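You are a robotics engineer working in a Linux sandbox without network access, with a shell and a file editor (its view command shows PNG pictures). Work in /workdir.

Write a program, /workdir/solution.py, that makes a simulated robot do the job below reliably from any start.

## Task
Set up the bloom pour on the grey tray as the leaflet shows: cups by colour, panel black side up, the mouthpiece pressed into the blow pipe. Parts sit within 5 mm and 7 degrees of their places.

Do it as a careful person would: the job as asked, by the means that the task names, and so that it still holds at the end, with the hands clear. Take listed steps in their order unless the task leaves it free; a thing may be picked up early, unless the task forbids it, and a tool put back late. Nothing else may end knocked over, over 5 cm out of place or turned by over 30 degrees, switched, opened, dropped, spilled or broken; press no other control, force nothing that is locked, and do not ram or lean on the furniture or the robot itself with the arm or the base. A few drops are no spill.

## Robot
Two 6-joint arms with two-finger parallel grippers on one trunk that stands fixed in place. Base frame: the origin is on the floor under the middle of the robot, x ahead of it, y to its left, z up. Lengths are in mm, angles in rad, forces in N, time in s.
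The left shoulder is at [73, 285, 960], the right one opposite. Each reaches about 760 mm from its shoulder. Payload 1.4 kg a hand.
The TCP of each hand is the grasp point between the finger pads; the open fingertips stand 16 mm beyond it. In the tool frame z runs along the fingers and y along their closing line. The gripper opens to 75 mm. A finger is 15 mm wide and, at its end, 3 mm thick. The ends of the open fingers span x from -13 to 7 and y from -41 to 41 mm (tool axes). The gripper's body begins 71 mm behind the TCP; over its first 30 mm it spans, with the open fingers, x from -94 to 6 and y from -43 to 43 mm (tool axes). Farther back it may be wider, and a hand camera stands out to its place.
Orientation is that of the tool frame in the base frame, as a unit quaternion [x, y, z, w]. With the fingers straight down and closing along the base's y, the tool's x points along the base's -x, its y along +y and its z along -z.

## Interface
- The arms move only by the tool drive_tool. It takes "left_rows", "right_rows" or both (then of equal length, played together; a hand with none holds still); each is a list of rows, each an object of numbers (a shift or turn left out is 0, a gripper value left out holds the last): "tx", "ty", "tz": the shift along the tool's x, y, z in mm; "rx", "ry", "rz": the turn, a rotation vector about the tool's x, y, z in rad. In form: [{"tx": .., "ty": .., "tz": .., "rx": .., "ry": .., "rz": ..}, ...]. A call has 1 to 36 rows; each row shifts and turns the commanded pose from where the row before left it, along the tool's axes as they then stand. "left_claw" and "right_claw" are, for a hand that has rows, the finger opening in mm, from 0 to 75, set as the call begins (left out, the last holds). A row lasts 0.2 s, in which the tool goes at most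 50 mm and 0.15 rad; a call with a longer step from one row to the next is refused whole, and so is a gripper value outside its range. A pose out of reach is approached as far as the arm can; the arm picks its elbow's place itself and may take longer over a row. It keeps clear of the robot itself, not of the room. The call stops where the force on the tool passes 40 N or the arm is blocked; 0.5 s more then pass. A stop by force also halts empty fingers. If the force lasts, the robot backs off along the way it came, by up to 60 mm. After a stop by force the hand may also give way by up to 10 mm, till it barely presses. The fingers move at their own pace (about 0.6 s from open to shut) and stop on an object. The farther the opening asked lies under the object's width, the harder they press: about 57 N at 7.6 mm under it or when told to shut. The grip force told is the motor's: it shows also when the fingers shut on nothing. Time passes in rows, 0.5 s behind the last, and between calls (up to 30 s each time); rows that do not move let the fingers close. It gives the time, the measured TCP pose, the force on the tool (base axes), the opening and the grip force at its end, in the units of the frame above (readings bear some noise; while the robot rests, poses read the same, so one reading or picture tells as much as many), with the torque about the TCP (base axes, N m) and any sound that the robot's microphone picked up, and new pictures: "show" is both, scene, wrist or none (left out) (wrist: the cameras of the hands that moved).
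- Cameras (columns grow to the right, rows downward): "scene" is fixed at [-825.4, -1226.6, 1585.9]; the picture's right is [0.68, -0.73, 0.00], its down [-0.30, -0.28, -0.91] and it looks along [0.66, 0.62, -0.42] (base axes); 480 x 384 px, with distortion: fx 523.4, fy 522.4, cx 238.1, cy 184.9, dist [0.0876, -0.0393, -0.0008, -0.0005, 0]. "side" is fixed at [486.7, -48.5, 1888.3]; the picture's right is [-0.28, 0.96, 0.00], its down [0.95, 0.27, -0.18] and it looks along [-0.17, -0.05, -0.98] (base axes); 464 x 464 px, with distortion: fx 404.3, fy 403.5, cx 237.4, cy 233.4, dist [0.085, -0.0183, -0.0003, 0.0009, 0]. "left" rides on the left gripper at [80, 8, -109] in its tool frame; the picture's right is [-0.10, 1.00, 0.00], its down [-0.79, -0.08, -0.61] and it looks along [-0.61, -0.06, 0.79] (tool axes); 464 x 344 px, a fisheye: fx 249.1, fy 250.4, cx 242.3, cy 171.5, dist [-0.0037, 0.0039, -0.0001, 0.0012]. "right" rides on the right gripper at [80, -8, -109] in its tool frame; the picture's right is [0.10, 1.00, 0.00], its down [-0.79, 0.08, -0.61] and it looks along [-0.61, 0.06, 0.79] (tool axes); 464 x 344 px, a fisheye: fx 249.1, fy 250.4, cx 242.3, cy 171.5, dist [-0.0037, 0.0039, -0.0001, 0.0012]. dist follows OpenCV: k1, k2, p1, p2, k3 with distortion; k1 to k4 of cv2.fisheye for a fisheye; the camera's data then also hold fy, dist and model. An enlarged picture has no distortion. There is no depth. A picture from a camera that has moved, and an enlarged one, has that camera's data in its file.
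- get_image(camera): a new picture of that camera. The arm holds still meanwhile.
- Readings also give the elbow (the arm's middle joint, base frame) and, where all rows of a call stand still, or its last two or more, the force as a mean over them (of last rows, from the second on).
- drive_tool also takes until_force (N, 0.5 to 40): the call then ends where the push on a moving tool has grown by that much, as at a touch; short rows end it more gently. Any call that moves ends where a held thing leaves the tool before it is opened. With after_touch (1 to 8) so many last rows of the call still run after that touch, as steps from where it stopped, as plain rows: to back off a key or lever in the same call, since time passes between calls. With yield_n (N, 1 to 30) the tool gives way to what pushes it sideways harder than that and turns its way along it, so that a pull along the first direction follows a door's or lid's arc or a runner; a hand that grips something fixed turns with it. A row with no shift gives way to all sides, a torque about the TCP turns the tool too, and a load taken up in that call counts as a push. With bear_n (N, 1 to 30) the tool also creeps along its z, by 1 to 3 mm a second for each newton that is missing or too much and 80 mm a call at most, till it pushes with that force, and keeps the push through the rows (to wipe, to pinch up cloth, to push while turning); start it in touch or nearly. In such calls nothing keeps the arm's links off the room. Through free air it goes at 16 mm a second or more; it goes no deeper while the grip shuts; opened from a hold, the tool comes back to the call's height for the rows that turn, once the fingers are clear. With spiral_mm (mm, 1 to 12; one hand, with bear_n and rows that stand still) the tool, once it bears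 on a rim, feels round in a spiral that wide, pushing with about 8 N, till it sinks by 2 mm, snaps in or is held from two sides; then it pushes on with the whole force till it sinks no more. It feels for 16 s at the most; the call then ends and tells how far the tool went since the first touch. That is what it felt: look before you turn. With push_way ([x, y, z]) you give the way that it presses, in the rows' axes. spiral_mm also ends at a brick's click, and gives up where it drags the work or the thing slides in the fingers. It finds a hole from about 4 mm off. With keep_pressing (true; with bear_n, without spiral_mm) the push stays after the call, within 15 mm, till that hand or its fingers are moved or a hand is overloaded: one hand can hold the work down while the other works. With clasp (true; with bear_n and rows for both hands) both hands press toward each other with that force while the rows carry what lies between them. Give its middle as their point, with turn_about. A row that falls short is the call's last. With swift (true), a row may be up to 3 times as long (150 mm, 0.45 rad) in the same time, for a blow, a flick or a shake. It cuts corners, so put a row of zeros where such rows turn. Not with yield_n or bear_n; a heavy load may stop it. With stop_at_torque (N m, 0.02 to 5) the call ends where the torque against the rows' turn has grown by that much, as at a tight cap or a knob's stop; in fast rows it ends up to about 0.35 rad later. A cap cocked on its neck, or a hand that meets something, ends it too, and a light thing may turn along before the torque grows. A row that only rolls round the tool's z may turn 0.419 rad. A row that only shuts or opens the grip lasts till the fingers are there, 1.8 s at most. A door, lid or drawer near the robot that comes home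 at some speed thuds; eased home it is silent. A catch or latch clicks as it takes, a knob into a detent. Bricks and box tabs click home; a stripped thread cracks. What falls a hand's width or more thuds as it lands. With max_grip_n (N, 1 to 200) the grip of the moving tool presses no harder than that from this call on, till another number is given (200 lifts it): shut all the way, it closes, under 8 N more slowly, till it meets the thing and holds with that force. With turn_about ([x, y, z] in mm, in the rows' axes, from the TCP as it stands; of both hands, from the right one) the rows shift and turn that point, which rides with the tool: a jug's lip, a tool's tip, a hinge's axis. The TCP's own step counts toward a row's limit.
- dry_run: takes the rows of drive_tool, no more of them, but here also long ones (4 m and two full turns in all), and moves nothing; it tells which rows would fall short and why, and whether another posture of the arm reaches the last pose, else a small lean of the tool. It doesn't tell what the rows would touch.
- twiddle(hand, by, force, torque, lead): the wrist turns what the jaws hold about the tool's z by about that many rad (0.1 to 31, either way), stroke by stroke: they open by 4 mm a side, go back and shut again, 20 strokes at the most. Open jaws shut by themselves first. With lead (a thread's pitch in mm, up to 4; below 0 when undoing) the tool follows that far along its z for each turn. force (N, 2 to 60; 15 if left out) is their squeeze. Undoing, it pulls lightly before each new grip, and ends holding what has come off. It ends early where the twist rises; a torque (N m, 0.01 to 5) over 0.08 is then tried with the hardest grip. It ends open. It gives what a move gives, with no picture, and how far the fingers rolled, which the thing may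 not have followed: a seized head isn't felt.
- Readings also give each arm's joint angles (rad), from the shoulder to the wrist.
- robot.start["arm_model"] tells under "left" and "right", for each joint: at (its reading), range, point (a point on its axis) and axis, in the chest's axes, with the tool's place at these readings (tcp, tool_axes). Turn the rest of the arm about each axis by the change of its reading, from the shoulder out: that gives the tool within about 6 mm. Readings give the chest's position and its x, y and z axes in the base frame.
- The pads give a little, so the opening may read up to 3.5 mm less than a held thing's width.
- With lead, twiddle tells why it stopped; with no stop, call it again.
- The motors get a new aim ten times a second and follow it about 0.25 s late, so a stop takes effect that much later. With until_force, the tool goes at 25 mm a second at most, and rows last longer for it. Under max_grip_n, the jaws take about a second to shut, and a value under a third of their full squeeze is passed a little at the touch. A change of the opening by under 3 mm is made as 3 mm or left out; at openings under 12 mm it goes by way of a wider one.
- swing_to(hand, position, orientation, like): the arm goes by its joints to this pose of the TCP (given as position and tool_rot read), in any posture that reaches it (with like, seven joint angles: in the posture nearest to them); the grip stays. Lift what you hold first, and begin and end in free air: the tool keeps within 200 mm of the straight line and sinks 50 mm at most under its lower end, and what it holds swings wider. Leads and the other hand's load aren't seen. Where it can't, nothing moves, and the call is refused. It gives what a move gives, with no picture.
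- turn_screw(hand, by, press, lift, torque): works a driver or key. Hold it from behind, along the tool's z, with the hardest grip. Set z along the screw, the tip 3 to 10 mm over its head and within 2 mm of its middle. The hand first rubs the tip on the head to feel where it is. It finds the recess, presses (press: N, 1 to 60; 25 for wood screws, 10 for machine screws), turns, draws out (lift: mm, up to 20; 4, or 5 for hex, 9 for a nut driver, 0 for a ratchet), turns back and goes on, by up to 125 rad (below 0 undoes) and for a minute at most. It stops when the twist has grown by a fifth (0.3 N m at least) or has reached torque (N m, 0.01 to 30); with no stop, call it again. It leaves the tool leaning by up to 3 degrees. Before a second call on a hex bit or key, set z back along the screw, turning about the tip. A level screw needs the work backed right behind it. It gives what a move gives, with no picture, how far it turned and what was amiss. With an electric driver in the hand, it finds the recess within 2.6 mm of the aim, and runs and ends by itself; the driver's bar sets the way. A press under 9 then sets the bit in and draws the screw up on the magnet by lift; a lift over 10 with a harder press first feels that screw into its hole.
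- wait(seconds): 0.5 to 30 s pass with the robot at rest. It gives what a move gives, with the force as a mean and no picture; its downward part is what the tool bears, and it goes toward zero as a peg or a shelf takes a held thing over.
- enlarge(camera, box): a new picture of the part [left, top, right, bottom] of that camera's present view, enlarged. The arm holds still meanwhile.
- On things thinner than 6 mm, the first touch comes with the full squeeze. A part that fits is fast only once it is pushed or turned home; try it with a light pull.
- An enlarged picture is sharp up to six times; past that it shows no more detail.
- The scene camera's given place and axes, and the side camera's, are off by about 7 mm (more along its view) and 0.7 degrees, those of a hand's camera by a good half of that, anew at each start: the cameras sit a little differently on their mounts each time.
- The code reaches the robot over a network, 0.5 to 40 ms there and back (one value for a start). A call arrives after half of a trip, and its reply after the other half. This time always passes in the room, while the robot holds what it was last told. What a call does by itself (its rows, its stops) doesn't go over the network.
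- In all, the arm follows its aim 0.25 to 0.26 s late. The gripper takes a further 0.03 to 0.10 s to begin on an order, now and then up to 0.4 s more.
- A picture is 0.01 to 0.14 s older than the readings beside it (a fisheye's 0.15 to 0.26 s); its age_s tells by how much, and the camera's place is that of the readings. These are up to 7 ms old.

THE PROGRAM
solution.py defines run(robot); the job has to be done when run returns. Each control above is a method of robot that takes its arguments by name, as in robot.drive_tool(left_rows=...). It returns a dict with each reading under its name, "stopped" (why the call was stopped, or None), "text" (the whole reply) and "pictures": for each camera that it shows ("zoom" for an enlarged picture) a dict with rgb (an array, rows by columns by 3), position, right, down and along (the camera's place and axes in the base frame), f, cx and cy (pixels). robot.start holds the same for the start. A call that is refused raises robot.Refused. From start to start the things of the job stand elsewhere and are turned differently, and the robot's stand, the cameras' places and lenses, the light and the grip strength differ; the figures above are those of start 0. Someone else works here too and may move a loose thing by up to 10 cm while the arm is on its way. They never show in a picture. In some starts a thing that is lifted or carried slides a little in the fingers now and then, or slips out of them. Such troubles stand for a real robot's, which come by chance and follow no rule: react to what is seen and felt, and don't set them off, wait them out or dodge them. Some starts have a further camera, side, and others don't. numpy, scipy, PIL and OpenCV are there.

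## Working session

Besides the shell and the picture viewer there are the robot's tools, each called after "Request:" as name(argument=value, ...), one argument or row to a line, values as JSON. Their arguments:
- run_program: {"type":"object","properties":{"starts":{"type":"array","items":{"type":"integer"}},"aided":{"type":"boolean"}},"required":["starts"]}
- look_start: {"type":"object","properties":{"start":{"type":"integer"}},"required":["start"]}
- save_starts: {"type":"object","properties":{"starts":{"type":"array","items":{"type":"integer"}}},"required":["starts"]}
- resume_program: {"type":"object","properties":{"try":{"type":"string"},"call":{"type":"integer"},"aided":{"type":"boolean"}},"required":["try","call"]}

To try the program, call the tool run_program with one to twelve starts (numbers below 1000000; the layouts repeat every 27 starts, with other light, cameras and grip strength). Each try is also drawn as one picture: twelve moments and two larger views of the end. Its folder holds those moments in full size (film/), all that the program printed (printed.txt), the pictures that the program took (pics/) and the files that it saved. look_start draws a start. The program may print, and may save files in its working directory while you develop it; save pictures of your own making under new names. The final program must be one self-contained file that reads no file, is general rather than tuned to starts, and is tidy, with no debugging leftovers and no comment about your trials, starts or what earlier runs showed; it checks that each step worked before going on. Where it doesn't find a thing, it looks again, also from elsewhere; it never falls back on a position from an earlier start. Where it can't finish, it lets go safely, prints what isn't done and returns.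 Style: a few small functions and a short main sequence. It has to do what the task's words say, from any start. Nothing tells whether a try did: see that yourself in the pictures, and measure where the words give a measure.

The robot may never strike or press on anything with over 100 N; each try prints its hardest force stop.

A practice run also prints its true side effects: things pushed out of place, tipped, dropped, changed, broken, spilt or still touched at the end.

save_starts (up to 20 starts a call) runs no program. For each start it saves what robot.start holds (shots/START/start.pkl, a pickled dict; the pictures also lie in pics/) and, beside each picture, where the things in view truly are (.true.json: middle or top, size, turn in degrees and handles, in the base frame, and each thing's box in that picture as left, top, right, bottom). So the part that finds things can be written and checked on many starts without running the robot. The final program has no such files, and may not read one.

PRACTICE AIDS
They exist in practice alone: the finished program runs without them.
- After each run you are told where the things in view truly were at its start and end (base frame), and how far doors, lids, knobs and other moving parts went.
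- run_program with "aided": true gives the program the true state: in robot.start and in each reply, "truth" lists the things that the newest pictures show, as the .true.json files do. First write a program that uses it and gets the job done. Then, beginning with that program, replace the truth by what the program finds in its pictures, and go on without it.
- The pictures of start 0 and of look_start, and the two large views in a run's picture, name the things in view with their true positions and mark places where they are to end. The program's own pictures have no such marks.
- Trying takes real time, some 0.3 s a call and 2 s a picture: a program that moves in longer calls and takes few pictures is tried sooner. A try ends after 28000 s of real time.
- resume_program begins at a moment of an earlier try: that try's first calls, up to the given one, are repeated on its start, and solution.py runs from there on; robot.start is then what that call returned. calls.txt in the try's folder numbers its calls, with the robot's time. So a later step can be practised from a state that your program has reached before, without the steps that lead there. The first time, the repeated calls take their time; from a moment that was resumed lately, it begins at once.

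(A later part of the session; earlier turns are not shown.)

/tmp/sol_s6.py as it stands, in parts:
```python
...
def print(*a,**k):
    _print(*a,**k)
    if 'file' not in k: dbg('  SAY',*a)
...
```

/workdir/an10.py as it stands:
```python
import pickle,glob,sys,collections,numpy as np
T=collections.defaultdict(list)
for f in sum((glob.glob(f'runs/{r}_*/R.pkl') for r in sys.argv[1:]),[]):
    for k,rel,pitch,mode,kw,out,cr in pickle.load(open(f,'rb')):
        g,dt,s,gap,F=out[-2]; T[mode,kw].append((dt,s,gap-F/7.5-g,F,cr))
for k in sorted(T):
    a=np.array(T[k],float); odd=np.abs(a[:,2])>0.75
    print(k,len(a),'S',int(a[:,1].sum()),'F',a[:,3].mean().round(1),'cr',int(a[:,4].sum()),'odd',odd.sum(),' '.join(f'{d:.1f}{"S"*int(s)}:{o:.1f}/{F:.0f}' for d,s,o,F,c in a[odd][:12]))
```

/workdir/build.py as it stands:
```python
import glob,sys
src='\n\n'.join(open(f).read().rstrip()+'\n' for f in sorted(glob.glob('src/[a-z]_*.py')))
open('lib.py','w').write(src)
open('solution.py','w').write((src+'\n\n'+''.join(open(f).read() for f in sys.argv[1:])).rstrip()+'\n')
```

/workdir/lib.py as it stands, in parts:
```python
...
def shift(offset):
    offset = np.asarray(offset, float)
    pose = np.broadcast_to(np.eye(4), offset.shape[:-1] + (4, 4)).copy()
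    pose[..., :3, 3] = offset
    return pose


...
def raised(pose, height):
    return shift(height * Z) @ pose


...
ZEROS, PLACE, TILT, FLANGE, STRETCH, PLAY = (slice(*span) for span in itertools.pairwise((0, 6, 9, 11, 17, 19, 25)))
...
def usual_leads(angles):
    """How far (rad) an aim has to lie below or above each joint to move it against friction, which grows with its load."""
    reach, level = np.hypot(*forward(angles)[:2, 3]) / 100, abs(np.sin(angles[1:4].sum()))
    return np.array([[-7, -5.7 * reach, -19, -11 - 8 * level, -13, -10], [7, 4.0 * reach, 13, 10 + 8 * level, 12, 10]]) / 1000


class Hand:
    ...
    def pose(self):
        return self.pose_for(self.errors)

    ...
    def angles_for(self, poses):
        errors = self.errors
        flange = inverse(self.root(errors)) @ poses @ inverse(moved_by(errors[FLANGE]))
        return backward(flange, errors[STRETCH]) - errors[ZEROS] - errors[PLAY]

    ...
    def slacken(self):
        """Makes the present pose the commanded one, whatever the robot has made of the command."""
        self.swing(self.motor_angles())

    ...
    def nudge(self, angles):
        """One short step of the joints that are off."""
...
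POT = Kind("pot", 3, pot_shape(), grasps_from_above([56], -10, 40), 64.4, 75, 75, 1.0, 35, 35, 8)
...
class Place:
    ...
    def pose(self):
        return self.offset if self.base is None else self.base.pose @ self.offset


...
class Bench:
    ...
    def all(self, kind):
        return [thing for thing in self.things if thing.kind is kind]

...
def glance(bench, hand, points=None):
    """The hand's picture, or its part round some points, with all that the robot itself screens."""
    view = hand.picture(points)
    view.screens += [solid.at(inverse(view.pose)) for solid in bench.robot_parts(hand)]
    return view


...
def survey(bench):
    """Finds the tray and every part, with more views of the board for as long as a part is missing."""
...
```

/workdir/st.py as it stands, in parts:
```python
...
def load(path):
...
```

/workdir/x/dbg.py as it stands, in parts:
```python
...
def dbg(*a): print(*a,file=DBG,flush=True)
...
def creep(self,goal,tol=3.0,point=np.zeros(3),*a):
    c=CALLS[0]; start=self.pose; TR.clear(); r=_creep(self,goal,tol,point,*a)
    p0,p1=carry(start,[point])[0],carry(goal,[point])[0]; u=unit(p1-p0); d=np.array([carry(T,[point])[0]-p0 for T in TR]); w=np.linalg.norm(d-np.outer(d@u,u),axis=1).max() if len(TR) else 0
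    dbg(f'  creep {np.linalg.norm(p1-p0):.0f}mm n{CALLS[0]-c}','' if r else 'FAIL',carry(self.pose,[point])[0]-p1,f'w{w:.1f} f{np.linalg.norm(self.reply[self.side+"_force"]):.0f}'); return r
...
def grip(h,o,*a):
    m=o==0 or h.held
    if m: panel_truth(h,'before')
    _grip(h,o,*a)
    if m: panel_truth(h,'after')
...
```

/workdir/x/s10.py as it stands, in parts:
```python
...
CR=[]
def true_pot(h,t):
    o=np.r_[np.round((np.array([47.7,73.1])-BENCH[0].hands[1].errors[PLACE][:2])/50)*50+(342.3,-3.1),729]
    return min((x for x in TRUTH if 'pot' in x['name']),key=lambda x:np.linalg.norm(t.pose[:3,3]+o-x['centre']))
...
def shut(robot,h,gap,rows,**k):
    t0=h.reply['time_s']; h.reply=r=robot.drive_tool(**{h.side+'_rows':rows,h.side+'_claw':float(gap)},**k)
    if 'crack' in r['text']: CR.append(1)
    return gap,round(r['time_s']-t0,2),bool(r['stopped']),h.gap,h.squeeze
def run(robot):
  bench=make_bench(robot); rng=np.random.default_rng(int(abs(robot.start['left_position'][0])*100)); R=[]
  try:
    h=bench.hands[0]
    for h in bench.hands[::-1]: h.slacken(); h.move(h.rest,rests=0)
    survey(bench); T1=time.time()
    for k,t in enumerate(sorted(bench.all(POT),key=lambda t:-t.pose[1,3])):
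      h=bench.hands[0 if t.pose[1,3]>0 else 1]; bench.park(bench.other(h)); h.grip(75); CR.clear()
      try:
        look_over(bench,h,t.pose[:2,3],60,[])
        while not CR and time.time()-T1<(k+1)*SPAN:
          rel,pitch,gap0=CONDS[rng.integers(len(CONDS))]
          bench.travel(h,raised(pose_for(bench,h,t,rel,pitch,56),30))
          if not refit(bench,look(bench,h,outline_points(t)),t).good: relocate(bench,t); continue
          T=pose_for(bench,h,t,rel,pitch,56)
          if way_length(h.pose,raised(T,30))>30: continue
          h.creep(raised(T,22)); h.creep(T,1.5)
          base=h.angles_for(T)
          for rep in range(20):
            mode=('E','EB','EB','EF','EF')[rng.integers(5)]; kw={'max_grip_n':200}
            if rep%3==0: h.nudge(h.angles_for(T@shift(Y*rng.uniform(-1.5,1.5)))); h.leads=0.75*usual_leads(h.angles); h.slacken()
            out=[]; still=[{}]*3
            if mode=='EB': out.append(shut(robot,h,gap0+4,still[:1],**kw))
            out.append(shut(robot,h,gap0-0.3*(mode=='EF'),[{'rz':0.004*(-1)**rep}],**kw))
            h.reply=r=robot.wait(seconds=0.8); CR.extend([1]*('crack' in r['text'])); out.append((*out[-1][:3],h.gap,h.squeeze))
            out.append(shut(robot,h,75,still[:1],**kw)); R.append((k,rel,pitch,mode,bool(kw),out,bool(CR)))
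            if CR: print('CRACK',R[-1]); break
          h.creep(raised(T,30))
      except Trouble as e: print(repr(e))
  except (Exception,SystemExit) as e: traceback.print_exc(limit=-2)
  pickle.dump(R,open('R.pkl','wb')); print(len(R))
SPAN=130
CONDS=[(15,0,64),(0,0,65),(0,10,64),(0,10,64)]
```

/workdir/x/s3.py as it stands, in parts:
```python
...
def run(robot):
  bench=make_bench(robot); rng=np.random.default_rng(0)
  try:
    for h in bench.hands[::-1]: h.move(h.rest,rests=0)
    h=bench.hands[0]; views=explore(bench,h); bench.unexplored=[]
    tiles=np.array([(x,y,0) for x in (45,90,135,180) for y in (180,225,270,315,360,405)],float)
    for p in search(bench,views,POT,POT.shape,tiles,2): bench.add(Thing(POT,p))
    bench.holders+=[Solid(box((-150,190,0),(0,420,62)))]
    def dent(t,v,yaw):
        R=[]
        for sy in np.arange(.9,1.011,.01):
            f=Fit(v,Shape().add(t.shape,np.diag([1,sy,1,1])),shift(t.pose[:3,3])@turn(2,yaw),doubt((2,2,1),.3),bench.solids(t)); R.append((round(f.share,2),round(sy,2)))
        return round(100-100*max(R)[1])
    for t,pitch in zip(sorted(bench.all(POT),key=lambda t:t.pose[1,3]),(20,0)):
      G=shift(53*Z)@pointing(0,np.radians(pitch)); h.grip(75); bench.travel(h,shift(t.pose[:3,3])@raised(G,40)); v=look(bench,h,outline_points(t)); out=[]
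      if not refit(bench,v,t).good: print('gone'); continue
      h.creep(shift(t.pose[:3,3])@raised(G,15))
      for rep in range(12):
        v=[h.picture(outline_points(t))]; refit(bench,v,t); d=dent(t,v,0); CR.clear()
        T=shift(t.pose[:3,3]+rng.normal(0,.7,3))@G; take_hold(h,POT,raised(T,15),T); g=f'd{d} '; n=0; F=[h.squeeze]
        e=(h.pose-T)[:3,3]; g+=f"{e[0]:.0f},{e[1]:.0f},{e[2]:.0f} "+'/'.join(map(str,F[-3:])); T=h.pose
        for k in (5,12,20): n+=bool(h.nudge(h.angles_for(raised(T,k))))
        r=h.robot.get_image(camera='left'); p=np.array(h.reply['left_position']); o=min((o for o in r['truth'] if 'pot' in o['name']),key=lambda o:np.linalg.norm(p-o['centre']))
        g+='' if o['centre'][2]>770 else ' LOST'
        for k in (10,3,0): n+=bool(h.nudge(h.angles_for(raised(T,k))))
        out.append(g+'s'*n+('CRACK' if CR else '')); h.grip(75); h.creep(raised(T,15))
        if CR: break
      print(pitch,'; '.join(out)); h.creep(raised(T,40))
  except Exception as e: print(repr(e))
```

Request:
run_program(
  starts=[14,2,5],
  aided=true,
)

```text
start 14: the program ran to its end; ended at 198 s after 125 calls; force stops 0; side effects: bs pot1 broken; bs pot2 broken; picture: runs/070_start14/film.png
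truly, at the start (base frame, mm): stand pot middle [542.0, 387.0, 759.0], turned -130.0 degrees; stand pot middle [542.0, 512.0, 759.0], turned 180.0 degrees; primed oval panel middle [367.0, 452.0, 787.0], turned -90.0 degrees; mixing stick middle [583.0, -45.0, 794.0], turned 0.0 degrees; lidded black paint cup middle [392.0, -158.0, 754.0], turned -90.0 degrees; lidded white paint cup middle [307.0, -250.0, 754.0], turned 138.0 degrees; stand pot middle [487.0, -150.0, 759.0], turned -80.0 degrees; lidded pink paint cup middle [317.0, -158.0, 754.0], turned -90.0 degrees; mixing stick middle [583.0, -168.0, 794.0], turned 0.0 degrees; mixing stick middle [583.0, -86.0, 794.0], turned 0.0 degrees; lidded yellow paint cup middle [317.0, -78.0, 754.0], turned -90.0 degrees; mixing stick middle [583.0, -209.0, 794.0], turned 0.0 degrees; lidded purple paint cup middle [392.0, -78.0, 754.0], turned -90.0 degrees; activator bottle middle [421.0, -260.0, 771.0], turned -168.0 degrees; short blow pipe middle [477.0, -245.0, 802.0], turned 180.0 degrees; mixing stick middle [583.0, -127.0, 794.0], turned 0.0 degrees
truly, at the end (base frame, mm): stand pot middle [541.0, 387.0, 759.0], turned -130.0 degrees; stand pot middle [542.0, 512.0, 759.0], turned 180.0 degrees; primed oval panel middle [367.0, 452.0, 787.0], turned -90.0 degrees; mixing stick middle [583.0, -45.0, 794.0], turned 0.0 degrees; lidded black paint cup middle [392.0, -158.0, 754.0], turned -90.0 degrees; lidded white paint cup middle [307.0, -250.0, 754.0], turned 138.0 degrees; stand pot middle [487.0, -151.0, 759.0], turned -80.0 degrees; lidded pink paint cup middle [317.0, -158.0, 754.0], turned -90.0 degrees; mixing stick middle [583.0, -168.0, 794.0], turned 0.0 degrees; mixing stick middle [583.0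, -86.0, 794.0], turned 0.0 degrees; lidded yellow paint cup middle [317.0, -78.0, 754.0], turned -90.0 degrees; mixing stick middle [583.0, -209.0, 794.0], turned 0.0 degrees; lidded purple paint cup middle [392.0, -78.0, 754.0], turned -90.0 degrees; activator bottle middle [421.0, -260.0, 771.0], turned -168.0 degrees; short blow pipe middle [477.0, -245.0, 802.0], turned 180.0 degrees; mixing stick middle [583.0, -127.0, 794.0], turned 0.0 degrees
NoWay('the left arm finds no free way')
CRACK (1, 15, 0, 'EB', True, [(68, 0.7, False, 68.0, 0.0), (64.0, 0.7, False, 64.4, 2.4), (64.0, 0.7, False, 64.2, 0.1), (75, 0.9, False, 75.0, 0.1)], True)
CRACK (2, 0, 10, 'E', True, [(64.0, 1.1, True, 63.5, 0.0), (64.0, 1.1, True, 63.5, 0.0), (75, 0.9, False, 74.5, 0.0)], True)
6

start 2: the program ran to its end; ended at 330 s after 250 calls; force stops 0; side effects: bs pot1 broken; bs pot2 broken; picture: runs/070_start2/film.png
truly, at the start (base frame, mm): stand pot middle [442.0, 287.0, 759.0], turned -130.0 degrees; stand pot middle [442.0, 412.0, 759.0], turned 180.0 degrees; primed oval panel middle [267.0, 352.0, 787.0], turned -90.0 degrees; mixing stick middle [483.0, -145.0, 794.0], turned 0.0 degrees; lidded black paint cup middle [292.0, -258.0, 754.0], turned -90.0 degrees; lidded white paint cup middle [217.0, -338.0, 754.0], turned -90.0 degrees; stand pot middle [387.0, -250.0, 759.0], turned -80.0 degrees; lidded pink paint cup middle [195.0, -246.0, 754.0], turned -167.0 degrees; mixing stick middle [483.0, -268.0, 794.0], turned 0.0 degrees; mixing stick middle [483.0, -186.0, 794.0], turned 0.0 degrees; lidded yellow paint cup middle [217.0, -178.0, 754.0], turned -90.0 degrees; mixing stick middle [483.0, -309.0, 794.0], turned 0.0 degrees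; lidded purple paint cup middle [292.0, -178.0, 754.0], turned -90.0 degrees; activator bottle middle [322.0, -367.0, 771.0], turned -68.0 degrees; short blow pipe middle [377.0, -345.0, 802.0], turned 180.0 degrees; mixing stick middle [483.0, -227.0, 794.0], turned 0.0 degrees
truly, at the end (base frame, mm): stand pot middle [442.0, 287.0, 759.0], turned -130.0 degrees; stand pot middle [442.0, 412.0, 759.0], turned -180.0 degrees; primed oval panel middle [267.0, 352.0, 787.0], turned -90.0 degrees; mixing stick middle [483.0, -145.0, 794.0], turned 0.0 degrees; lidded black paint cup middle [292.0, -258.0, 754.0], turned -90.0 degrees; lidded white paint cup middle [217.0, -338.0, 754.0], turned -90.0 degrees; stand pot middle [372.0, -187.0, 759.0], turned -81.0 degrees; lidded pink paint cup middle [195.0, -246.0, 754.0], turned -167.0 degrees; mixing stick middle [483.0, -268.0, 794.0], turned 0.0 degrees; mixing stick middle [483.0, -186.0, 794.0], turned 0.0 degrees; lidded yellow paint cup middle [217.0, -178.0, 754.0], turned -90.0 degrees; mixing stick middle [483.0, -309.0, 794.0], turned 0.0 degrees; lidded purple paint cup middle [292.0, -178.0, 754.0], turned -90.0 degrees; activator bottle middle [322.0, -367.0, 771.0], turned -68.0 degrees; short blow pipe middle [373.0, -347.0, 802.0], turned -180.0 degrees; mixing stick middle [483.0, -227.0, 794.0], turned 0.0 degrees
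CRACK (1, 0, 10, 'EF', True, [(63.7, 0.8, False, 63.1, 8.0), (63.7, 0.8, False, 63.6, 0.1), (75, 0.9, False, 74.7, 0.0)], True)
CRACK (2, 0, 10, 'EF', True, [(63.7, 1.2, True, 64.0, 0.0), (63.7, 1.2, True, 64.0, 0.0), (75, 0.7, False, 75.0, 0.0)], True)
36

start 5: the program ran to its end; ended at 455 s after 384 calls; force stops 0; side effects: bs pot1 broken; picture: runs/070_start5/film.png
truly, at the start (base frame, mm): stand pot middle [427.0, 244.0, 759.0], turned 14.0 degrees; stand pot middle [442.0, 362.0, 759.0], turned 180.0 degrees; primed oval panel middle [267.0, 302.0, 787.0], turned -90.0 degrees; mixing stick middle [483.0, -195.0, 794.0], turned 0.0 degrees; lidded black paint cup middle [292.0, -308.0, 754.0], turned -90.0 degrees; lidded white paint cup middle [213.0, -409.0, 754.0], turned -137.0 degrees; stand pot middle [387.0, -300.0, 759.0], turned -80.0 degrees; lidded pink paint cup middle [217.0, -308.0, 754.0], turned -90.0 degrees; mixing stick middle [483.0, -318.0, 794.0], turned 0.0 degrees; mixing stick middle [483.0, -236.0, 794.0], turned 0.0 degrees; lidded yellow paint cup middle [217.0, -228.0, 754.0], turned -90.0 degrees; mixing stick middle [483.0, -359.0, 794.0], turned 0.0 degrees; lidded purple paint cup middle [292.0, -228.0, 754.0], turned -90.0 degrees; activator bottle middle [291.0, -404.0, 771.0], turned -168.0 degrees; short blow pipe middle [377.0, -395.0, 802.0], turned -180.0 degrees; mixing stick middle [483.0, -277.0, 794.0], turned 0.0 degrees
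truly, at the end (base frame, mm): stand pot middle [427.0, 243.0, 759.0], turned 14.0 degrees; stand pot middle [441.0, 361.0, 759.0], turned -180.0 degrees; primed oval panel middle [267.0, 302.0, 787.0], turned -90.0 degrees; mixing stick middle [483.0, -195.0, 794.0], turned 0.0 degrees; lidded black paint cup middle [292.0, -308.0, 754.0], turned -90.0 degrees; lidded white paint cup middle [213.0, -409.0, 754.0], turned -137.0 degrees; stand pot middle [386.0, -301.0, 759.0], turned -80.0 degrees; lidded pink paint cup middle [217.0, -308.0, 754.0], turned -90.0 degrees; mixing stick middle [483.0, -318.0, 794.0], turned 0.0 degrees; mixing stick middle [483.0, -236.0, 794.0], turned 0.0 degrees; lidded yellow paint cup middle [217.0, -228.0, 754.0], turned -90.0 degrees; mixing stick middle [483.0, -359.0, 794.0], turned 0.0 degrees; lidded purple paint cup middle [292.0, -228.0, 754.0], turned -90.0 degrees; activator bottle middle [291.0, -404.0, 771.0], turned -168.0 degrees; short blow pipe middle [377.0, -395.0, 802.0], turned -180.0 degrees; mixing stick middle [483.0, -277.0, 794.0], turned 0.0 degrees
CRACK (1, 0, 10, 'EF', True, [(63.7, 1.0, True, 63.3, 0.0), (63.7, 1.0, True, 63.3, 0.1), (75, 0.9, False, 75.0, 0.1)], True)
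65
```

```bash
cd /workdir; python an10.py 070
```

```text
('E', True) 25 S 3 F 1.6 cr 1 odd 0 
('EB', True) 49 S 13 F 1.4 cr 1 odd 5 0.9S:1.2/0 0.8S:-1.8/3 0.9S:-1.8/3 0.8S:-1.8/4 1.0S:-1.5/4
('EF', True) 33 S 26 F 2.2 cr 3 odd 25 0.9S:-2.2/3 1.0S:-1.5/3 1.0S:-1.0/2 0.7:-1.1/2 1.1S:-1.1/2 1.0S:-1.3/2 0.9S:-1.7/2 1.0S:-1.8/3 1.1S:-0.9/2 1.1S:-1.1/2 0.8S:-1.2/3 1.1S:-0.9/3
```

```bash
cd /workdir && python - <<'EOF'
import pickle,glob,collections,numpy as np
np.set_printoptions(precision=2,suppress=True,linewidth=200)
for f in sorted(glob.glob('runs/069_*/R.pkl')+glob.glob('runs/070_*/R.pkl')):
    R=pickle.load(open(f,'rb')); T=collections.defaultdict(list)
    if '14' in f:
        for r in R: print(r[:4],r[5])
        continue
    for k,rel,pitch,mode,kw,out,cr in R:
        g,dt,s,gap,F=out[-2]; T[mode].append((gap-F/7.5-g,F,out[-1][3]-75,s))
    print(f[5:16],{m:(np.median(T[m],0)[:3].round(2).tolist(),np.std(T[m],0)[[0,2]].round(2).tolist()) for m in sorted(T)})
T=collections.defaultdict(list)
for f in glob.glob('runs/069_*/R.pkl'):
    for k,rel,pitch,mode,kw,out,cr in pickle.load(open(f,'rb')):
        g,dt,s,gap,F=out[-2]; T[rel,pitch,mode].append((F,s,abs(gap-F/7.5-g)>0.75 or cr))
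for k in sorted(T): print(k,len(T[k]),np.mean(T[k],0),end='; ' if k[2]!='D' else '\n')
EOF
for n in 0 13 4 14; do grep -h "  grip" runs/066_start$n/dbg.txt | awk '{printf "%s>%s/%s ",$2,$4,$5}' | cut -c1-420; echo; done
```

```text
(1, 15, 0, 'B') [(68, 0.9, False, 68.0, 0.2), (64, 0.9, True, 63.6, 0.0), (75, 0.9, False, 74.7, 0.0)]
(2, 0, 10, 'C') [(62, 1.3, False, 62.5, 2.7), (75, 0.9, False, 74.7, 0.0)]
(2, 0, 10, 'C') [(62, 1.5, True, 62.1, 2.8), (75, 0.7, False, 75.0, 0.0)]
(2, 0, 10, 'B') [(68, 0.9, False, 68.0, 0.1), (64, 1.1, True, 63.6, 0.7), (75, 0.7, False, 74.7, 0.0)]
069_start2/ {'A': ([0.03, 1.0, 0.0], [0.15, 0.04]), 'B': ([0.03, 1.0, 0.0], [0.21, 0.03]), 'C': ([0.07, 2.4, 0.0], [0.1, 0.12]), 'D': ([0.03, 1.1, 0.0], [0.1, 0.06])}
069_start5/ {'A': ([-0.03, 1.25, 0.0], [0.14, 0.09]), 'B': ([-0.03, 1.0, 0.0], [0.39, 0.07]), 'C': ([0.03, 2.7, 0.0], [0.07, 0.21]), 'D': ([-0.01, 1.0, 0.0], [0.12, 0.09])}
069_start9/ {'A': ([0.1, 1.1, -0.1], [0.2, 0.0]), 'B': ([0.13, 1.1, -0.1], [0.28, 0.05]), 'C': ([0.13, 2.4, -0.1], [0.2, 0.14]), 'D': ([-0.01, 1.0, -0.1], [0.2, 0.06])}
(1, 15, 0, 'EB') [(68, 0.7, False, 68.0, 0.0), (64.0, 0.7, False, 64.4, 2.4), (64.0, 0.7, False, 64.2, 0.1), (75, 0.9, False, 75.0, 0.1)]
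(2, 0, 10, 'EF') [(63.7, 0.9, True, 62.1, 3.8), (63.7, 0.9, True, 61.9, 3.1), (75, 0.9, False, 74.9, 0.0)]
(2, 0, 10, 'EB') [(68, 0.9, False, 67.8, 0.1), (64.0, 0.7, False, 64.2, 1.2), (64.0, 0.7, False, 64.0, 0.7), (75, 0.9, False, 75.0, 0.0)]
(2, 0, 10, 'EB') [(68, 0.9, False, 68.0, 0.0), (64.0, 1.0, True, 61.4, 4.4), (64.0, 1.0, True, 64.4, 0.7), (75, 0.9, False, 75.0, 0.0)]
(2, 0, 10, 'EB') [(68, 0.7, False, 68.0, 0.0), (64.0, 0.9, True, 62.3, 3.0), (64.0, 0.9, True, 65.2, 0.2), (75, 0.9, False, 75.0, 0.0)]
(2, 0, 10, 'E') [(64.0, 1.1, True, 63.5, 0.0), (64.0, 1.1, True, 63.5, 0.0), (75, 0.9, False, 74.5, 0.0)]
070_start2/ {'E': ([0.04, 1.2, 0.0], [0.1, 0.0]), 'EB': ([0.03, 1.1, 0.0], [0.5, 0.08]), 'EF': ([-1.09, 2.2, -0.1], [0.67, 0.11])}
070_start5/ {'E': ([0.06, 1.6, 0.0], [0.18, 0.13]), 'EB': ([0.06, 1.6, 0.0], [0.51, 0.07]), 'EF': ([-0.93, 2.5, 0.0], [0.33, 0.09])}
(0, 0, 'A') 43 [1.13 0.51 0.  ]; (0, 0, 'B') 36 [1.18 0.22 0.03]; (0, 0, 'C') 48 [2.57 0.   0.  ]; (0, 0, 'D') 53 [1.25 0.49 0.  ]
(0, 10, 'A') 69 [1.6 0.3 0. ]; (0, 10, 'B') 61 [1.63 0.44 0.13]; (0, 10, 'C') 63 [3.3  0.06 0.02]; (0, 10, 'D') 56 [1.73 0.23 0.  ]
(8, 0, 'A') 42 [0.91 0.21 0.  ]; (8, 0, 'B') 28 [0.99 0.25 0.04]; (8, 0, 'C') 31 [2.13 0.   0.  ]; (8, 0, 'D') 49 [1.03 0.22 0.  ]
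(15, 0, 'A') 38 [0.91 0.13 0.  ]; (15, 0, 'B') 50 [0.69 0.1  0.02]; (15, 0, 'C') 47 [1.81 0.17 0.  ]; (15, 0, 'D') 46 [0.66 0.09 0.  ]
(15, 10, 'A') 36 [0.74 0.03 0.  ]; (15, 10, 'B') 60 [0.84 0.03 0.  ]; (15, 10, 'C') 56 [2.04 0.   0.  ]; (15, 10, 'D') 58 [0.82 0.02 0.  ]
68>68.0/0.0N 0>48.9/16.7N 62>61.7/0.0N 68>67.8/0.1N 0>47.5/16.8N 62>62.4/0.1N 68>68.5/0.0N 0>48.6/16.2N 62>62.4/0.0N 68>68.5/0.0N 0>48.4/16.7N 62>62.4/0.1N 68>68.5/0.1N 0>48.2/16.5N 62>62.2/0.0N 68>68.2/0.1N 0>48.7/16.9N 62>61.7/0.1N 56>55.7/0.0N 0>26.9/15.7N 46>45.9/0.1N 75>75.0/0.1N 64>64.3/1.7N 75>75.0/0.0N 75>74.9/0.0N 64>64.3/2.3N 75>75.0/0.0N 75>75.0/0.0N 64>64.3/0.9N 75>75.0/0.0N 63>63.1/1.0N 75>75.0/0.0N 75>7

68>67.9/0.1N 0>48.4/16.5N 62>62.4/0.1N 68>68.2/0.1N 0>48.8/15.9N 62>61.6/0.0N 68>67.9/0.1N 0>48.4/16.2N 62>62.4/0.1N 68>68.6/0.1N 0>48.8/16.4N 62>61.6/0.0N 68>67.5/0.0N 0>48.8/17.2N 62>61.6/0.0N 68>67.9/0.1N 0>48.8/16.6N 62>61.6/0.0N 68>67.9/0.1N 0>48.8/16.7N 62>62.0/0.1N 56>55.8/0.0N 0>26.9/16.3N 46>45.6/0.1N 75>74.9/0.1N 64>64.4/2.4N 75>74.9/0.1N 75>74.9/0.0N 64>64.0/0.9N 75>74.9/0.1N 63>63.2/1.5N 75>74.9/0.0N 75>7

68>68.0/0.1N 0>49.1/16.4N 62>62.2/0.1N 68>68.0/0.1N 0>48.3/16.5N 62>62.2/0.0N 68>68.2/0.1N 0>48.7/16.9N 62>61.5/0.1N 68>67.6/0.1N 0>48.5/16.7N 62>62.6/0.0N 68>68.5/0.1N 0>48.7/16.7N 62>61.7/0.0N 56>55.6/0.1N 0>27.1/16.0N 46>46.0/0.2N 75>75.0/0.0N 64>64.5/1.9N 75>75.0/0.0N 75>75.0/0.1N 64>64.3/1.1N 75>75.0/0.1N 75>75.0/0.1N 65>65.1/1.1N 75>75.0/0.0N 75>75.0/0.0N 0>5.5/57.6N 75>74.8/0.0N 75>74.8/0.1N 0>5.5/57.0N 75>75.

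68>68.0/0.1N 0>48.8/17.2N 62>61.8/0.1N 68>67.8/0.0N 0>48.5/18.6N 62>62.5/0.0N 68>68.6/0.1N 0>48.6/18.2N 62>61.6/0.0N 68>67.6/0.1N 0>48.5/19.3N 62>62.3/0.1N 68>68.4/0.1N 0>48.5/17.9N 62>62.3/0.1N 56>56.0/0.1N 0>27.2/14.4N 46>46.2/0.0N 56>56.4/0.0N 0>27.0/14.5N 46>46.0/0.0N 75>75.0/0.1N 65>65.4/1.6N 75>75.0/0.1N 75>75.0/0.0N 64>64.0/0.1N 75>75.0/0.1N 63>63.1/0.1N 75>75.0/0.0N 62>61.9/0.1N 75>75.0/0.1N 75>75.0/0.0N 75>7
```

```bash
cd /workdir && python - <<'EOF'
s=open('x/s10.py').read()
a=s.index("            mode=('E'"); b=s.index("            if CR: print('CRACK'")
s=s[:a]+'''            mode='C' if is14 and time.time()-T1<(k+0.7)*SPAN else ('CB','CF')[rng.integers(2)]; kw={'max_grip_n':200}
            if rep%3==0: h.nudge(h.angles_for(T@shift(Y*rng.uniform(-1.5,1.5)))); h.leads=0.75*usual_leads(h.angles); h.slacken()
            out=[]; still=[{}]*3
            if mode=='CB': out.append(shut(robot,h,gap0+(4,3)[rng.integers(2)],still[:1],**kw))
            out.append(shut(robot,h,gap0-2-0.3*(mode=='CF'),still,**kw))
            h.reply=r=robot.wait(seconds=0.6); CR.extend([1]*('crack' in r['text'])); out.append((*out[-1][:3],h.gap,h.squeeze))
            out.append(shut(robot,h,75,still[:1],**kw)); R.append((k,rel,pitch,mode,bool(kw),out,bool(CR)))
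'''+s[b:]
s=s.replace("survey(bench); T1=time.time()","survey(bench); T1=time.time(); is14=bench.hands[1].errors[PLACE][1]<-50")
s=s.replace("sorted(bench.all(POT),key=lambda t:-t.pose[1,3])","sorted(bench.all(POT),key=lambda t:t.pose[1,3])")
s=s.replace("range(20)","range(12)")
open('x/s10.py','w').write(s)
EOF
python build.py x/dbg.py x/s10.py
```

```text
(no output)
```

Request:
run_program(
  starts=[14,2,5],
  aided=true,
)

```text
start 14: the program ran to its end; ended at 383 s after 335 calls; force stops 0; side effects: bs pot2 broken; picture: runs/071_start14/film.png
truly, at the start (base frame, mm): stand pot middle [542.0, 387.0, 759.0], turned -130.0 degrees; stand pot middle [542.0, 512.0, 759.0], turned 180.0 degrees; primed oval panel middle [367.0, 452.0, 787.0], turned -90.0 degrees; mixing stick middle [583.0, -45.0, 794.0], turned 0.0 degrees; lidded black paint cup middle [392.0, -158.0, 754.0], turned -90.0 degrees; lidded white paint cup middle [307.0, -250.0, 754.0], turned 138.0 degrees; stand pot middle [487.0, -150.0, 759.0], turned -80.0 degrees; lidded pink paint cup middle [317.0, -158.0, 754.0], turned -90.0 degrees; mixing stick middle [583.0, -168.0, 794.0], turned 0.0 degrees; mixing stick middle [583.0, -86.0, 794.0], turned 0.0 degrees; lidded yellow paint cup middle [317.0, -78.0, 754.0], turned -90.0 degrees; mixing stick middle [583.0, -209.0, 794.0], turned 0.0 degrees; lidded purple paint cup middle [392.0, -78.0, 754.0], turned -90.0 degrees; activator bottle middle [421.0, -260.0, 771.0], turned -168.0 degrees; short blow pipe middle [477.0, -245.0, 802.0], turned 180.0 degrees; mixing stick middle [583.0, -127.0, 794.0], turned 0.0 degrees
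truly, at the end (base frame, mm): stand pot middle [539.0, 389.0, 759.0], turned -129.0 degrees; stand pot middle [542.0, 512.0, 759.0], turned 180.0 degrees; primed oval panel middle [367.0, 452.0, 787.0], turned -90.0 degrees; mixing stick middle [583.0, -45.0, 794.0], turned 0.0 degrees; lidded black paint cup middle [392.0, -158.0, 754.0], turned -90.0 degrees; lidded white paint cup middle [307.0, -250.0, 754.0], turned 138.0 degrees; stand pot middle [486.0, -152.0, 759.0], turned -80.0 degrees; lidded pink paint cup middle [317.0, -158.0, 754.0], turned -90.0 degrees; mixing stick middle [583.0, -168.0, 794.0], turned 0.0 degrees; mixing stick middle [583.0, -86.0, 794.0], turned 0.0 degrees; lidded yellow paint cup middle [317.0, -78.0, 754.0], turned -90.0 degrees; mixing stick middle [583.0, -209.0, 794.0], turned 0.0 degrees; lidded purple paint cup middle [392.0, -78.0, 754.0], turned -90.0 degrees; activator bottle middle [421.0, -260.0, 771.0], turned -168.0 degrees; short blow pipe middle [477.0, -245.0, 802.0], turned 180.0 degrees; mixing stick middle [583.0, -127.0, 794.0], turned 0.0 degrees
CRACK (0, 0, 10, 'C', True, [(62.0, 1.5, True, 61.0, 3.0), (62.0, 1.5, True, 61.0, 3.5), (75, 0.9, False, 75.0, 0.0)], True)
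NoWay('the left arm finds no free way')
40

start 2: the program ran to its end; ended at 408 s after 286 calls; force stops 0; side effects: bs pot1 broken; bs pot2 broken; picture: runs/071_start2/film.png
truly, at the start (base frame, mm): stand pot middle [442.0, 287.0, 759.0], turned -130.0 degrees; stand pot middle [442.0, 412.0, 759.0], turned 180.0 degrees; primed oval panel middle [267.0, 352.0, 787.0], turned -90.0 degrees; mixing stick middle [483.0, -145.0, 794.0], turned 0.0 degrees; lidded black paint cup middle [292.0, -258.0, 754.0], turned -90.0 degrees; lidded white paint cup middle [217.0, -338.0, 754.0], turned -90.0 degrees; stand pot middle [387.0, -250.0, 759.0], turned -80.0 degrees; lidded pink paint cup middle [195.0, -246.0, 754.0], turned -167.0 degrees; mixing stick middle [483.0, -268.0, 794.0], turned 0.0 degrees; mixing stick middle [483.0, -186.0, 794.0], turned 0.0 degrees; lidded yellow paint cup middle [217.0, -178.0, 754.0], turned -90.0 degrees; mixing stick middle [483.0, -309.0, 794.0], turned 0.0 degrees; lidded purple paint cup middle [292.0, -178.0, 754.0], turned -90.0 degrees; activator bottle middle [322.0, -367.0, 771.0], turned -68.0 degrees; short blow pipe middle [377.0, -345.0, 802.0], turned 180.0 degrees; mixing stick middle [483.0, -227.0, 794.0], turned 0.0 degrees
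truly, at the end (base frame, mm): stand pot middle [441.0, 286.0, 759.0], turned -130.0 degrees; stand pot middle [442.0, 411.0, 759.0], turned -180.0 degrees; primed oval panel middle [267.0, 352.0, 787.0], turned -90.0 degrees; mixing stick middle [483.0, -145.0, 794.0], turned 0.0 degrees; lidded black paint cup middle [292.0, -258.0, 754.0], turned -90.0 degrees; lidded white paint cup middle [217.0, -338.0, 754.0], turned -90.0 degrees; stand pot middle [386.0, -251.0, 759.0], turned -80.0 degrees; lidded pink paint cup middle [195.0, -246.0, 754.0], turned -167.0 degrees; mixing stick middle [483.0, -268.0, 794.0], turned 0.0 degrees; mixing stick middle [483.0, -186.0, 794.0], turned 0.0 degrees; lidded yellow paint cup middle [217.0, -178.0, 754.0], turned -90.0 degrees; mixing stick middle [483.0, -309.0, 794.0], turned 0.0 degrees; lidded purple paint cup middle [292.0, -178.0, 754.0], turned -90.0 degrees; activator bottle middle [322.0, -367.0, 771.0], turned -68.0 degrees; short blow pipe middle [377.0, -345.0, 802.0], turned 180.0 degrees; mixing stick middle [483.0, -227.0, 794.0], turned 0.0 degrees
CRACK (0, 15, 0, 'CF', True, [(61.7, 1.8, False, 61.9, 0.1), (61.7, 1.8, False, 61.9, 0.1), (75, 1.0, False, 74.9, 0.0)], True)
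CRACK (1, 0, 10, 'CB', True, [(68, 0.7, False, 68.0, 0.2), (62.0, 0.9, True, 62.5, 0.0), (62.0, 0.9, True, 62.5, 0.0), (75, 0.9, False, 75.0, 0.0)], True)
19

start 5: the program ran to its end; ended at 394 s after 313 calls; force stops 0; side effects: bs pot0 broken; bs pot1 broken; bs pot2 broken; picture: runs/071_start5/film.png
truly, at the start (base frame, mm): stand pot middle [427.0, 244.0, 759.0], turned 14.0 degrees; stand pot middle [442.0, 362.0, 759.0], turned 180.0 degrees; primed oval panel middle [267.0, 302.0, 787.0], turned -90.0 degrees; mixing stick middle [483.0, -195.0, 794.0], turned 0.0 degrees; lidded black paint cup middle [292.0, -308.0, 754.0], turned -90.0 degrees; lidded white paint cup middle [213.0, -409.0, 754.0], turned -137.0 degrees; stand pot middle [387.0, -300.0, 759.0], turned -80.0 degrees; lidded pink paint cup middle [217.0, -308.0, 754.0], turned -90.0 degrees; mixing stick middle [483.0, -318.0, 794.0], turned 0.0 degrees; mixing stick middle [483.0, -236.0, 794.0], turned 0.0 degrees; lidded yellow paint cup middle [217.0, -228.0, 754.0], turned -90.0 degrees; mixing stick middle [483.0, -359.0, 794.0], turned 0.0 degrees; lidded purple paint cup middle [292.0, -228.0, 754.0], turned -90.0 degrees; activator bottle middle [291.0, -404.0, 771.0], turned -168.0 degrees; short blow pipe middle [377.0, -395.0, 802.0], turned -180.0 degrees; mixing stick middle [483.0, -277.0, 794.0], turned 0.0 degrees
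truly, at the end (base frame, mm): stand pot middle [382.0, 246.0, 759.0], turned 14.0 degrees; stand pot middle [442.0, 361.0, 759.0], turned -180.0 degrees; primed oval panel middle [267.0, 302.0, 787.0], turned -90.0 degrees; mixing stick middle [483.0, -195.0, 794.0], turned 0.0 degrees; lidded black paint cup middle [292.0, -308.0, 754.0], turned -90.0 degrees; lidded white paint cup middle [213.0, -409.0, 754.0], turned -137.0 degrees; stand pot middle [387.0, -300.0, 759.0], turned -80.0 degrees; lidded pink paint cup middle [217.0, -308.0, 754.0], turned -90.0 degrees; mixing stick middle [483.0, -318.0, 794.0], turned 0.0 degrees; mixing stick middle [483.0, -236.0, 794.0], turned 0.0 degrees; lidded yellow paint cup middle [217.0, -228.0, 754.0], turned -90.0 degrees; mixing stick middle [483.0, -359.0, 794.0], turned 0.0 degrees; lidded purple paint cup middle [292.0, -228.0, 754.0], turned -90.0 degrees; activator bottle middle [291.0, -404.0, 771.0], turned -168.0 degrees; short blow pipe middle [377.0, -395.0, 802.0], turned -180.0 degrees; mixing stick middle [483.0, -277.0, 794.0], turned 0.0 degrees
CRACK (0, 0, 10, 'CB', True, [(67, 1.0, False, 67.0, 0.2), (62.0, 0.7, True, 59.8, 3.7), (62.0, 0.7, True, 62.2, 1.1), (75, 0.8, False, 75.0, 0.1)], True)
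CRACK (1, 0, 0, 'CB', True, [(69, 0.9, False, 69.1, 0.3), (63.0, 0.9, True, 61.3, 2.2), (63.0, 0.9, True, 61.5, 2.0), (75, 0.9, False, 74.5, 0.1)], True)
CRACK (2, 0, 10, 'CF', True, [(61.7, 1.4, True, 61.0, 3.9), (61.7, 1.4, True, 61.5, 0.2), (75, 0.9, False, 75.0, 0.1)], True)
15
```

```bash
cd /workdir; python an10.py 071; python - <<'EOF'
import pickle
R=pickle.load(open('/workdir/runs/071_start14/R.pkl','rb'))
print(' '.join(f"{m}{k}:{o[-3][1]}{'S'*o[-3][2]},{o[-3][3]}/{o[-3][4]}>{o[-2][3]}" for k,rel,p,m,kw,o,c in R[:70]))
EOF
```

```text
('C', True) 26 S 2 F 2.0 cr 1 odd 2 1.5S:-1.5/4 1.0S:-1.7/4
('CB', True) 18 S 8 F 1.7 cr 3 odd 1 0.9S:-1.8/2
('CF', True) 30 S 22 F 2.5 cr 2 odd 19 1.0S:-1.5/3 1.1S:-1.0/4 1.4S:-2.0/4 1.1S:-1.5/3 1.1S:-0.8/2 1.0S:-1.0/2 1.2S:-1.1/3 2.1:1.2/0 1.3S:-1.0/4 1.1S:-1.4/4 1.1S:-1.3/3 1.1S:-1.6/4
C0:1.3,62.5/3.3>62.5 C0:1.3,62.1/3.1>62.1 C0:1.6,62.5/3.0>62.5 C0:1.5S,61.0/3.0>61.0 C1:1.3,62.5/2.4>62.5 C1:1.0S,61.0/4.4>60.8 C1:1.3,62.1/2.1>62.1 C1:1.4,62.3/1.9>62.3 C1:1.3,62.3/1.8>62.3 C1:1.3,62.3/1.7>62.3 C1:1.3,62.3/1.7>62.3 C1:1.3,62.3/1.5>62.3 C1:1.3,62.3/2.2>62.3 C1:1.4,62.3/1.9>62.3 C1:1.3,62.3/1.9>62.3 C1:1.3,62.3/2.2>62.3 C1:1.3,62.3/1.6>62.3 C1:1.3,62.3/1.1>62.3 C1:1.3,62.3/1.5>62.3 C1:1.4,62.3/1.6>62.3 C1:1.3,62.3/0.9>62.3 C1:1.3,62.3/1.7>62.3 C1:1.1,62.3/1.5>62.3 C1:1.3,62.3/1.4>62.3 C1:1.3,62.3/1.5>62.3 C1:1.4,62.3/1.5>62.3 CB1:1.3,62.3/1.6>62.3 CF1:1.0S,60.6/2.8>60.6 CF1:1.4,62.1/1.9>62.1 CF1:1.1S,61.2/3.8>61.2 CB1:1.3,62.3/1.6>62.3 CF1:1.4S,60.2/3.9>60.2 CB1:1.3,62.3/1.1>62.3 CF1:1.1S,60.6/2.6>60.6 CF1:1.3,62.1/2.5>62.1 CB1:1.3,62.3/1.4>62.3 CF1:1.1S,61.4/2.4>61.4 CF1:1.1S,61.2/2.3>61.2 CB1:1.3,62.3/0.8>62.3 CF1:1.0S,61.0/2.7>61.0
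```

```bash
cd /workdir && python - <<'EOF'
s=open('x/s10.py').read()
a=s.index("          h.creep(raised(T,22)); h.creep(T,1.5)"); b=s.index("          h.creep(raised(T,30))\n      except")
s=s[:a]+'''          h.creep(raised(T,22))
          for rep in range(4):
            g=(64,63.7,63,62.7)[rng.integers(4)]; h.grip(75); h.creep(raised(T,18),1.5); glance(bench,h); p0=np.array(true_pot(h,t)['centre'])
            h.slacken(); shut(robot,h,g,[{}]); out=[]; N.clear()
            for dz in (10,5,0,-3):
                ok=h.creep(raised(T,dz),1.5); out.append(f"{h.pose[2,3]:.0f}{'' if ok else 'X'}:{h.gap}/{h.squeeze}")
                if h.squeeze>2.2: break
            n=len(N); top=h.pose; h.slacken(); h.creep(raised(top,14)); glance(bench,h); x=true_pot(h,t); q=h.squeeze
            h.creep(top); h.grip(75)
            dbg('  W',k,rel,pitch,g,*out,'n',n,'lift',np.array(x['centre'])-p0,x.get('tilt'),q,h.gap,'gaps',min(N),max(N),'CRACK' if CR else ''); R.append(0)
            if CR: print('CRACK'); break
'''+s[b:]
s=s.replace("CR=[]","CR=[]; N=[]\nwrap(Hand,'follow_readings',lambda r,h,a: (CR.extend([1]*('crack' in h.reply['text'])),h.gap<70 and N.append(h.gap)))")
s=s.replace("CONDS=[(15,0,64),(0,0,65),(0,10,64),(0,10,64)]","CONDS=[(15,0,64),(0,0,65),(0,10,64),(8,20,64),(0,30,64)]")
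open('x/s11.py','w').write(s)
EOF
python build.py x/dbg.py x/s11.py
```

```text
(no output)
```

Request:
run_program(
  starts=[14,5],
  aided=true,
)

```text
start 14: the program ran to its end; ended at 358 s after 315 calls; force stops 0; side effects: none; picture: runs/072_start14/film.png
truly, at the start (base frame, mm): stand pot middle [542.0, 387.0, 759.0], turned -130.0 degrees; stand pot middle [542.0, 512.0, 759.0], turned 180.0 degrees; primed oval panel middle [367.0, 452.0, 787.0], turned -90.0 degrees; mixing stick middle [583.0, -45.0, 794.0], turned 0.0 degrees; lidded black paint cup middle [392.0, -158.0, 754.0], turned -90.0 degrees; lidded white paint cup middle [307.0, -250.0, 754.0], turned 138.0 degrees; stand pot middle [487.0, -150.0, 759.0], turned -80.0 degrees; lidded pink paint cup middle [317.0, -158.0, 754.0], turned -90.0 degrees; mixing stick middle [583.0, -168.0, 794.0], turned 0.0 degrees; mixing stick middle [583.0, -86.0, 794.0], turned 0.0 degrees; lidded yellow paint cup middle [317.0, -78.0, 754.0], turned -90.0 degrees; mixing stick middle [583.0, -209.0, 794.0], turned 0.0 degrees; lidded purple paint cup middle [392.0, -78.0, 754.0], turned -90.0 degrees; activator bottle middle [421.0, -260.0, 771.0], turned -168.0 degrees; short blow pipe middle [477.0, -245.0, 802.0], turned 180.0 degrees; mixing stick middle [583.0, -127.0, 794.0], turned 0.0 degrees
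truly, at the end (base frame, mm): stand pot middle [529.0, 394.0, 759.0], turned -128.0 degrees; stand pot middle [542.0, 512.0, 759.0], turned 180.0 degrees; primed oval panel middle [367.0, 452.0, 787.0], turned -90.0 degrees; mixing stick middle [583.0, -45.0, 794.0], turned 0.0 degrees; lidded black paint cup middle [392.0, -158.0, 754.0], turned -90.0 degrees; lidded white paint cup middle [307.0, -250.0, 754.0], turned 138.0 degrees; stand pot middle [477.0, -158.0, 759.0], turned -81.0 degrees; lidded pink paint cup middle [317.0, -158.0, 754.0], turned -90.0 degrees; mixing stick middle [583.0, -168.0, 794.0], turned 0.0 degrees; mixing stick middle [583.0, -86.0, 794.0], turned 0.0 degrees; lidded yellow paint cup middle [317.0, -78.0, 754.0], turned -90.0 degrees; mixing stick middle [583.0, -209.0, 794.0], turned 0.0 degrees; lidded purple paint cup middle [392.0, -78.0, 754.0], turned -90.0 degrees; activator bottle middle [421.0, -260.0, 771.0], turned -168.0 degrees; short blow pipe middle [477.0, -245.0, 802.0], turned 180.0 degrees; mixing stick middle [583.0, -127.0, 794.0], turned 0.0 degrees
8

start 5: the program ran to its end; ended at 338 s after 304 calls; force stops 0; side effects: none; picture: runs/072_start5/film.png
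truly, at the start (base frame, mm): stand pot middle [427.0, 244.0, 759.0], turned 14.0 degrees; stand pot middle [442.0, 362.0, 759.0], turned 180.0 degrees; primed oval panel middle [267.0, 302.0, 787.0], turned -90.0 degrees; mixing stick middle [483.0, -195.0, 794.0], turned 0.0 degrees; lidded black paint cup middle [292.0, -308.0, 754.0], turned -90.0 degrees; lidded white paint cup middle [213.0, -409.0, 754.0], turned -137.0 degrees; stand pot middle [387.0, -300.0, 759.0], turned -80.0 degrees; lidded pink paint cup middle [217.0, -308.0, 754.0], turned -90.0 degrees; mixing stick middle [483.0, -318.0, 794.0], turned 0.0 degrees; mixing stick middle [483.0, -236.0, 794.0], turned 0.0 degrees; lidded yellow paint cup middle [217.0, -228.0, 754.0], turned -90.0 degrees; mixing stick middle [483.0, -359.0, 794.0], turned 0.0 degrees; lidded purple paint cup middle [292.0, -228.0, 754.0], turned -90.0 degrees; activator bottle middle [291.0, -404.0, 771.0], turned -168.0 degrees; short blow pipe middle [377.0, -395.0, 802.0], turned -180.0 degrees; mixing stick middle [483.0, -277.0, 794.0], turned 0.0 degrees
truly, at the end (base frame, mm): stand pot middle [434.0, 244.0, 759.0], turned 13.0 degrees; stand pot middle [442.0, 362.0, 759.0], turned 180.0 degrees; primed oval panel middle [267.0, 302.0, 787.0], turned -90.0 degrees; mixing stick middle [484.0, -195.0, 794.0], turned 0.0 degrees; lidded black paint cup middle [292.0, -308.0, 754.0], turned -90.0 degrees; lidded white paint cup middle [213.0, -409.0, 754.0], turned -137.0 degrees; stand pot middle [392.0, -298.0, 759.0], turned -83.0 degrees; lidded pink paint cup middle [217.0, -308.0, 754.0], turned -90.0 degrees; mixing stick middle [484.0, -318.0, 794.0], turned 0.0 degrees; mixing stick middle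 [484.0, -236.0, 794.0], turned 0.0 degrees; lidded yellow paint cup middle [217.0, -228.0, 754.0], turned -90.0 degrees; mixing stick middle [484.0, -359.0, 794.0], turned 0.0 degrees; lidded purple paint cup middle [292.0, -228.0, 754.0], turned -90.0 degrees; activator bottle middle [291.0, -404.0, 771.0], turned -168.0 degrees; short blow pipe middle [377.0, -395.0, 802.0], turned 180.0 degrees; mixing stick middle [484.0, -277.0, 794.0], turned 0.0 degrees
8
```

```bash
cd /workdir; grep -h "^  W" runs/072_*/dbg.txt | cut -c1-140
```

```text
  W 0 0 30 64 65:64.0/0.1 63:64.0/0.6 57:64.0/0.4 55:64.2/1.4 n 12 lift [-4. -3. 14.] 1 1.1 75.0 gaps 64.0 64.2 
  W 0 0 30 63.7 68:64.0/0.0 61:64.0/0.1 57:64.0/0.7 54:64.0/0.2 n 9 lift [-2. -2. 15.] 0 0.8 75.0 gaps 64.0 64.0 
  W 0 0 30 62.7 66:63.1/0.0 61:63.1/0.0 58:63.1/0.2 53:63.1/0.2 n 9 lift [-4. -3.  0.] 0 0.1 75.0 gaps 63.1 63.1 
  W 0 0 30 63.7 68:64.0/0.2 61:64.0/0.0 56:64.0/0.1 54:64.0/0.1 n 8 lift [0. 0. 0.] 0 0.1 75.0 gaps 64.0 64.0 
  W 1 0 30 63 67:63.1/0.0 61:63.1/0.5 57:63.3/0.8 55:63.3/1.0 n 14 lift [-4.  3. 16.] 1 1.2 75.0 gaps 63.1 63.3 
  W 1 0 30 63 67:63.1/0.1 61:63.1/0.2 57:63.1/0.6 55:63.3/1.1 n 9 lift [-4.  0.  0.] 0 0.1 75.0 gaps 63.1 63.3 
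  W 1 0 30 64 64:64.0/0.0 62:64.0/0.2 56:64.0/0.0 53:64.0/0.1 n 12 lift [-4.  1.  0.] 0 0.1 75.0 gaps 64.0 64.0 
  W 1 0 30 63 65:63.1/0.1 62:63.1/0.2 55:63.1/0.1 52:63.1/0.0 n 8 lift [-1.  0.  0.] 0 0.0 75.0 gaps 63.1 63.1 
  W 0 8 20 63.7 66:64.0/0.1 60:63.8/0.1 55:63.9/0.5 52:63.9/0.6 n 9 lift [ 1.  1. 14.] 0 0.4 74.8 gaps 63.8 64.0 
  W 0 8 20 62.7 67:62.8/0.1 61:62.8/0.0 57:63.0/0.4 55:63.1/1.0 n 8 lift [ 2.  0. 16.] 0 0.6 75.0 gaps 62.8 63.1 
  W 0 8 20 64 68:64.0/0.0 61:64.0/0.3 55:64.0/0.0 54:64.0/0.1 n 7 lift [ 0.  1. 15.] 0 0.5 75.0 gaps 64.0 64.0 
  W 0 8 20 62.7 68:63.0/0.1 61:63.0/0.1 57:63.1/0.6 54:62.4/1.5 n 7 lift [ 3.  0. 16.] 0 0.9 75.0 gaps 62.4 63.1 
  W 1 0 10 63.7 68:64.0/0.4 61:64.2/1.7 58:63.8/2.4 n 8 lift [ 1. -1. 14.] 0 2.8 74.7 gaps 63.8 64.2 
  W 1 0 10 63.7 67:63.8/0.7 62:64.0/1.7 54X:63.6/3.2 n 10 lift [ 1.  3. 18.] 0 3.9 74.5 gaps 63.6 64.5 
  W 1 0 10 62.7 67:62.5/0.0 62:62.8/1.2 58:62.8/1.6 55:63.0/3.0 n 11 lift [ 1. -1. 14.] 0 2.3 75.0 gaps 62.5 63.0 
  W 1 0 10 63 68:63.0/0.2 61:63.1/0.7 57:63.3/1.1 55:63.3/1.6 n 10 lift [-1.  1. 15.] 0 2.2 75.0 gaps 63.0 63.3 
```

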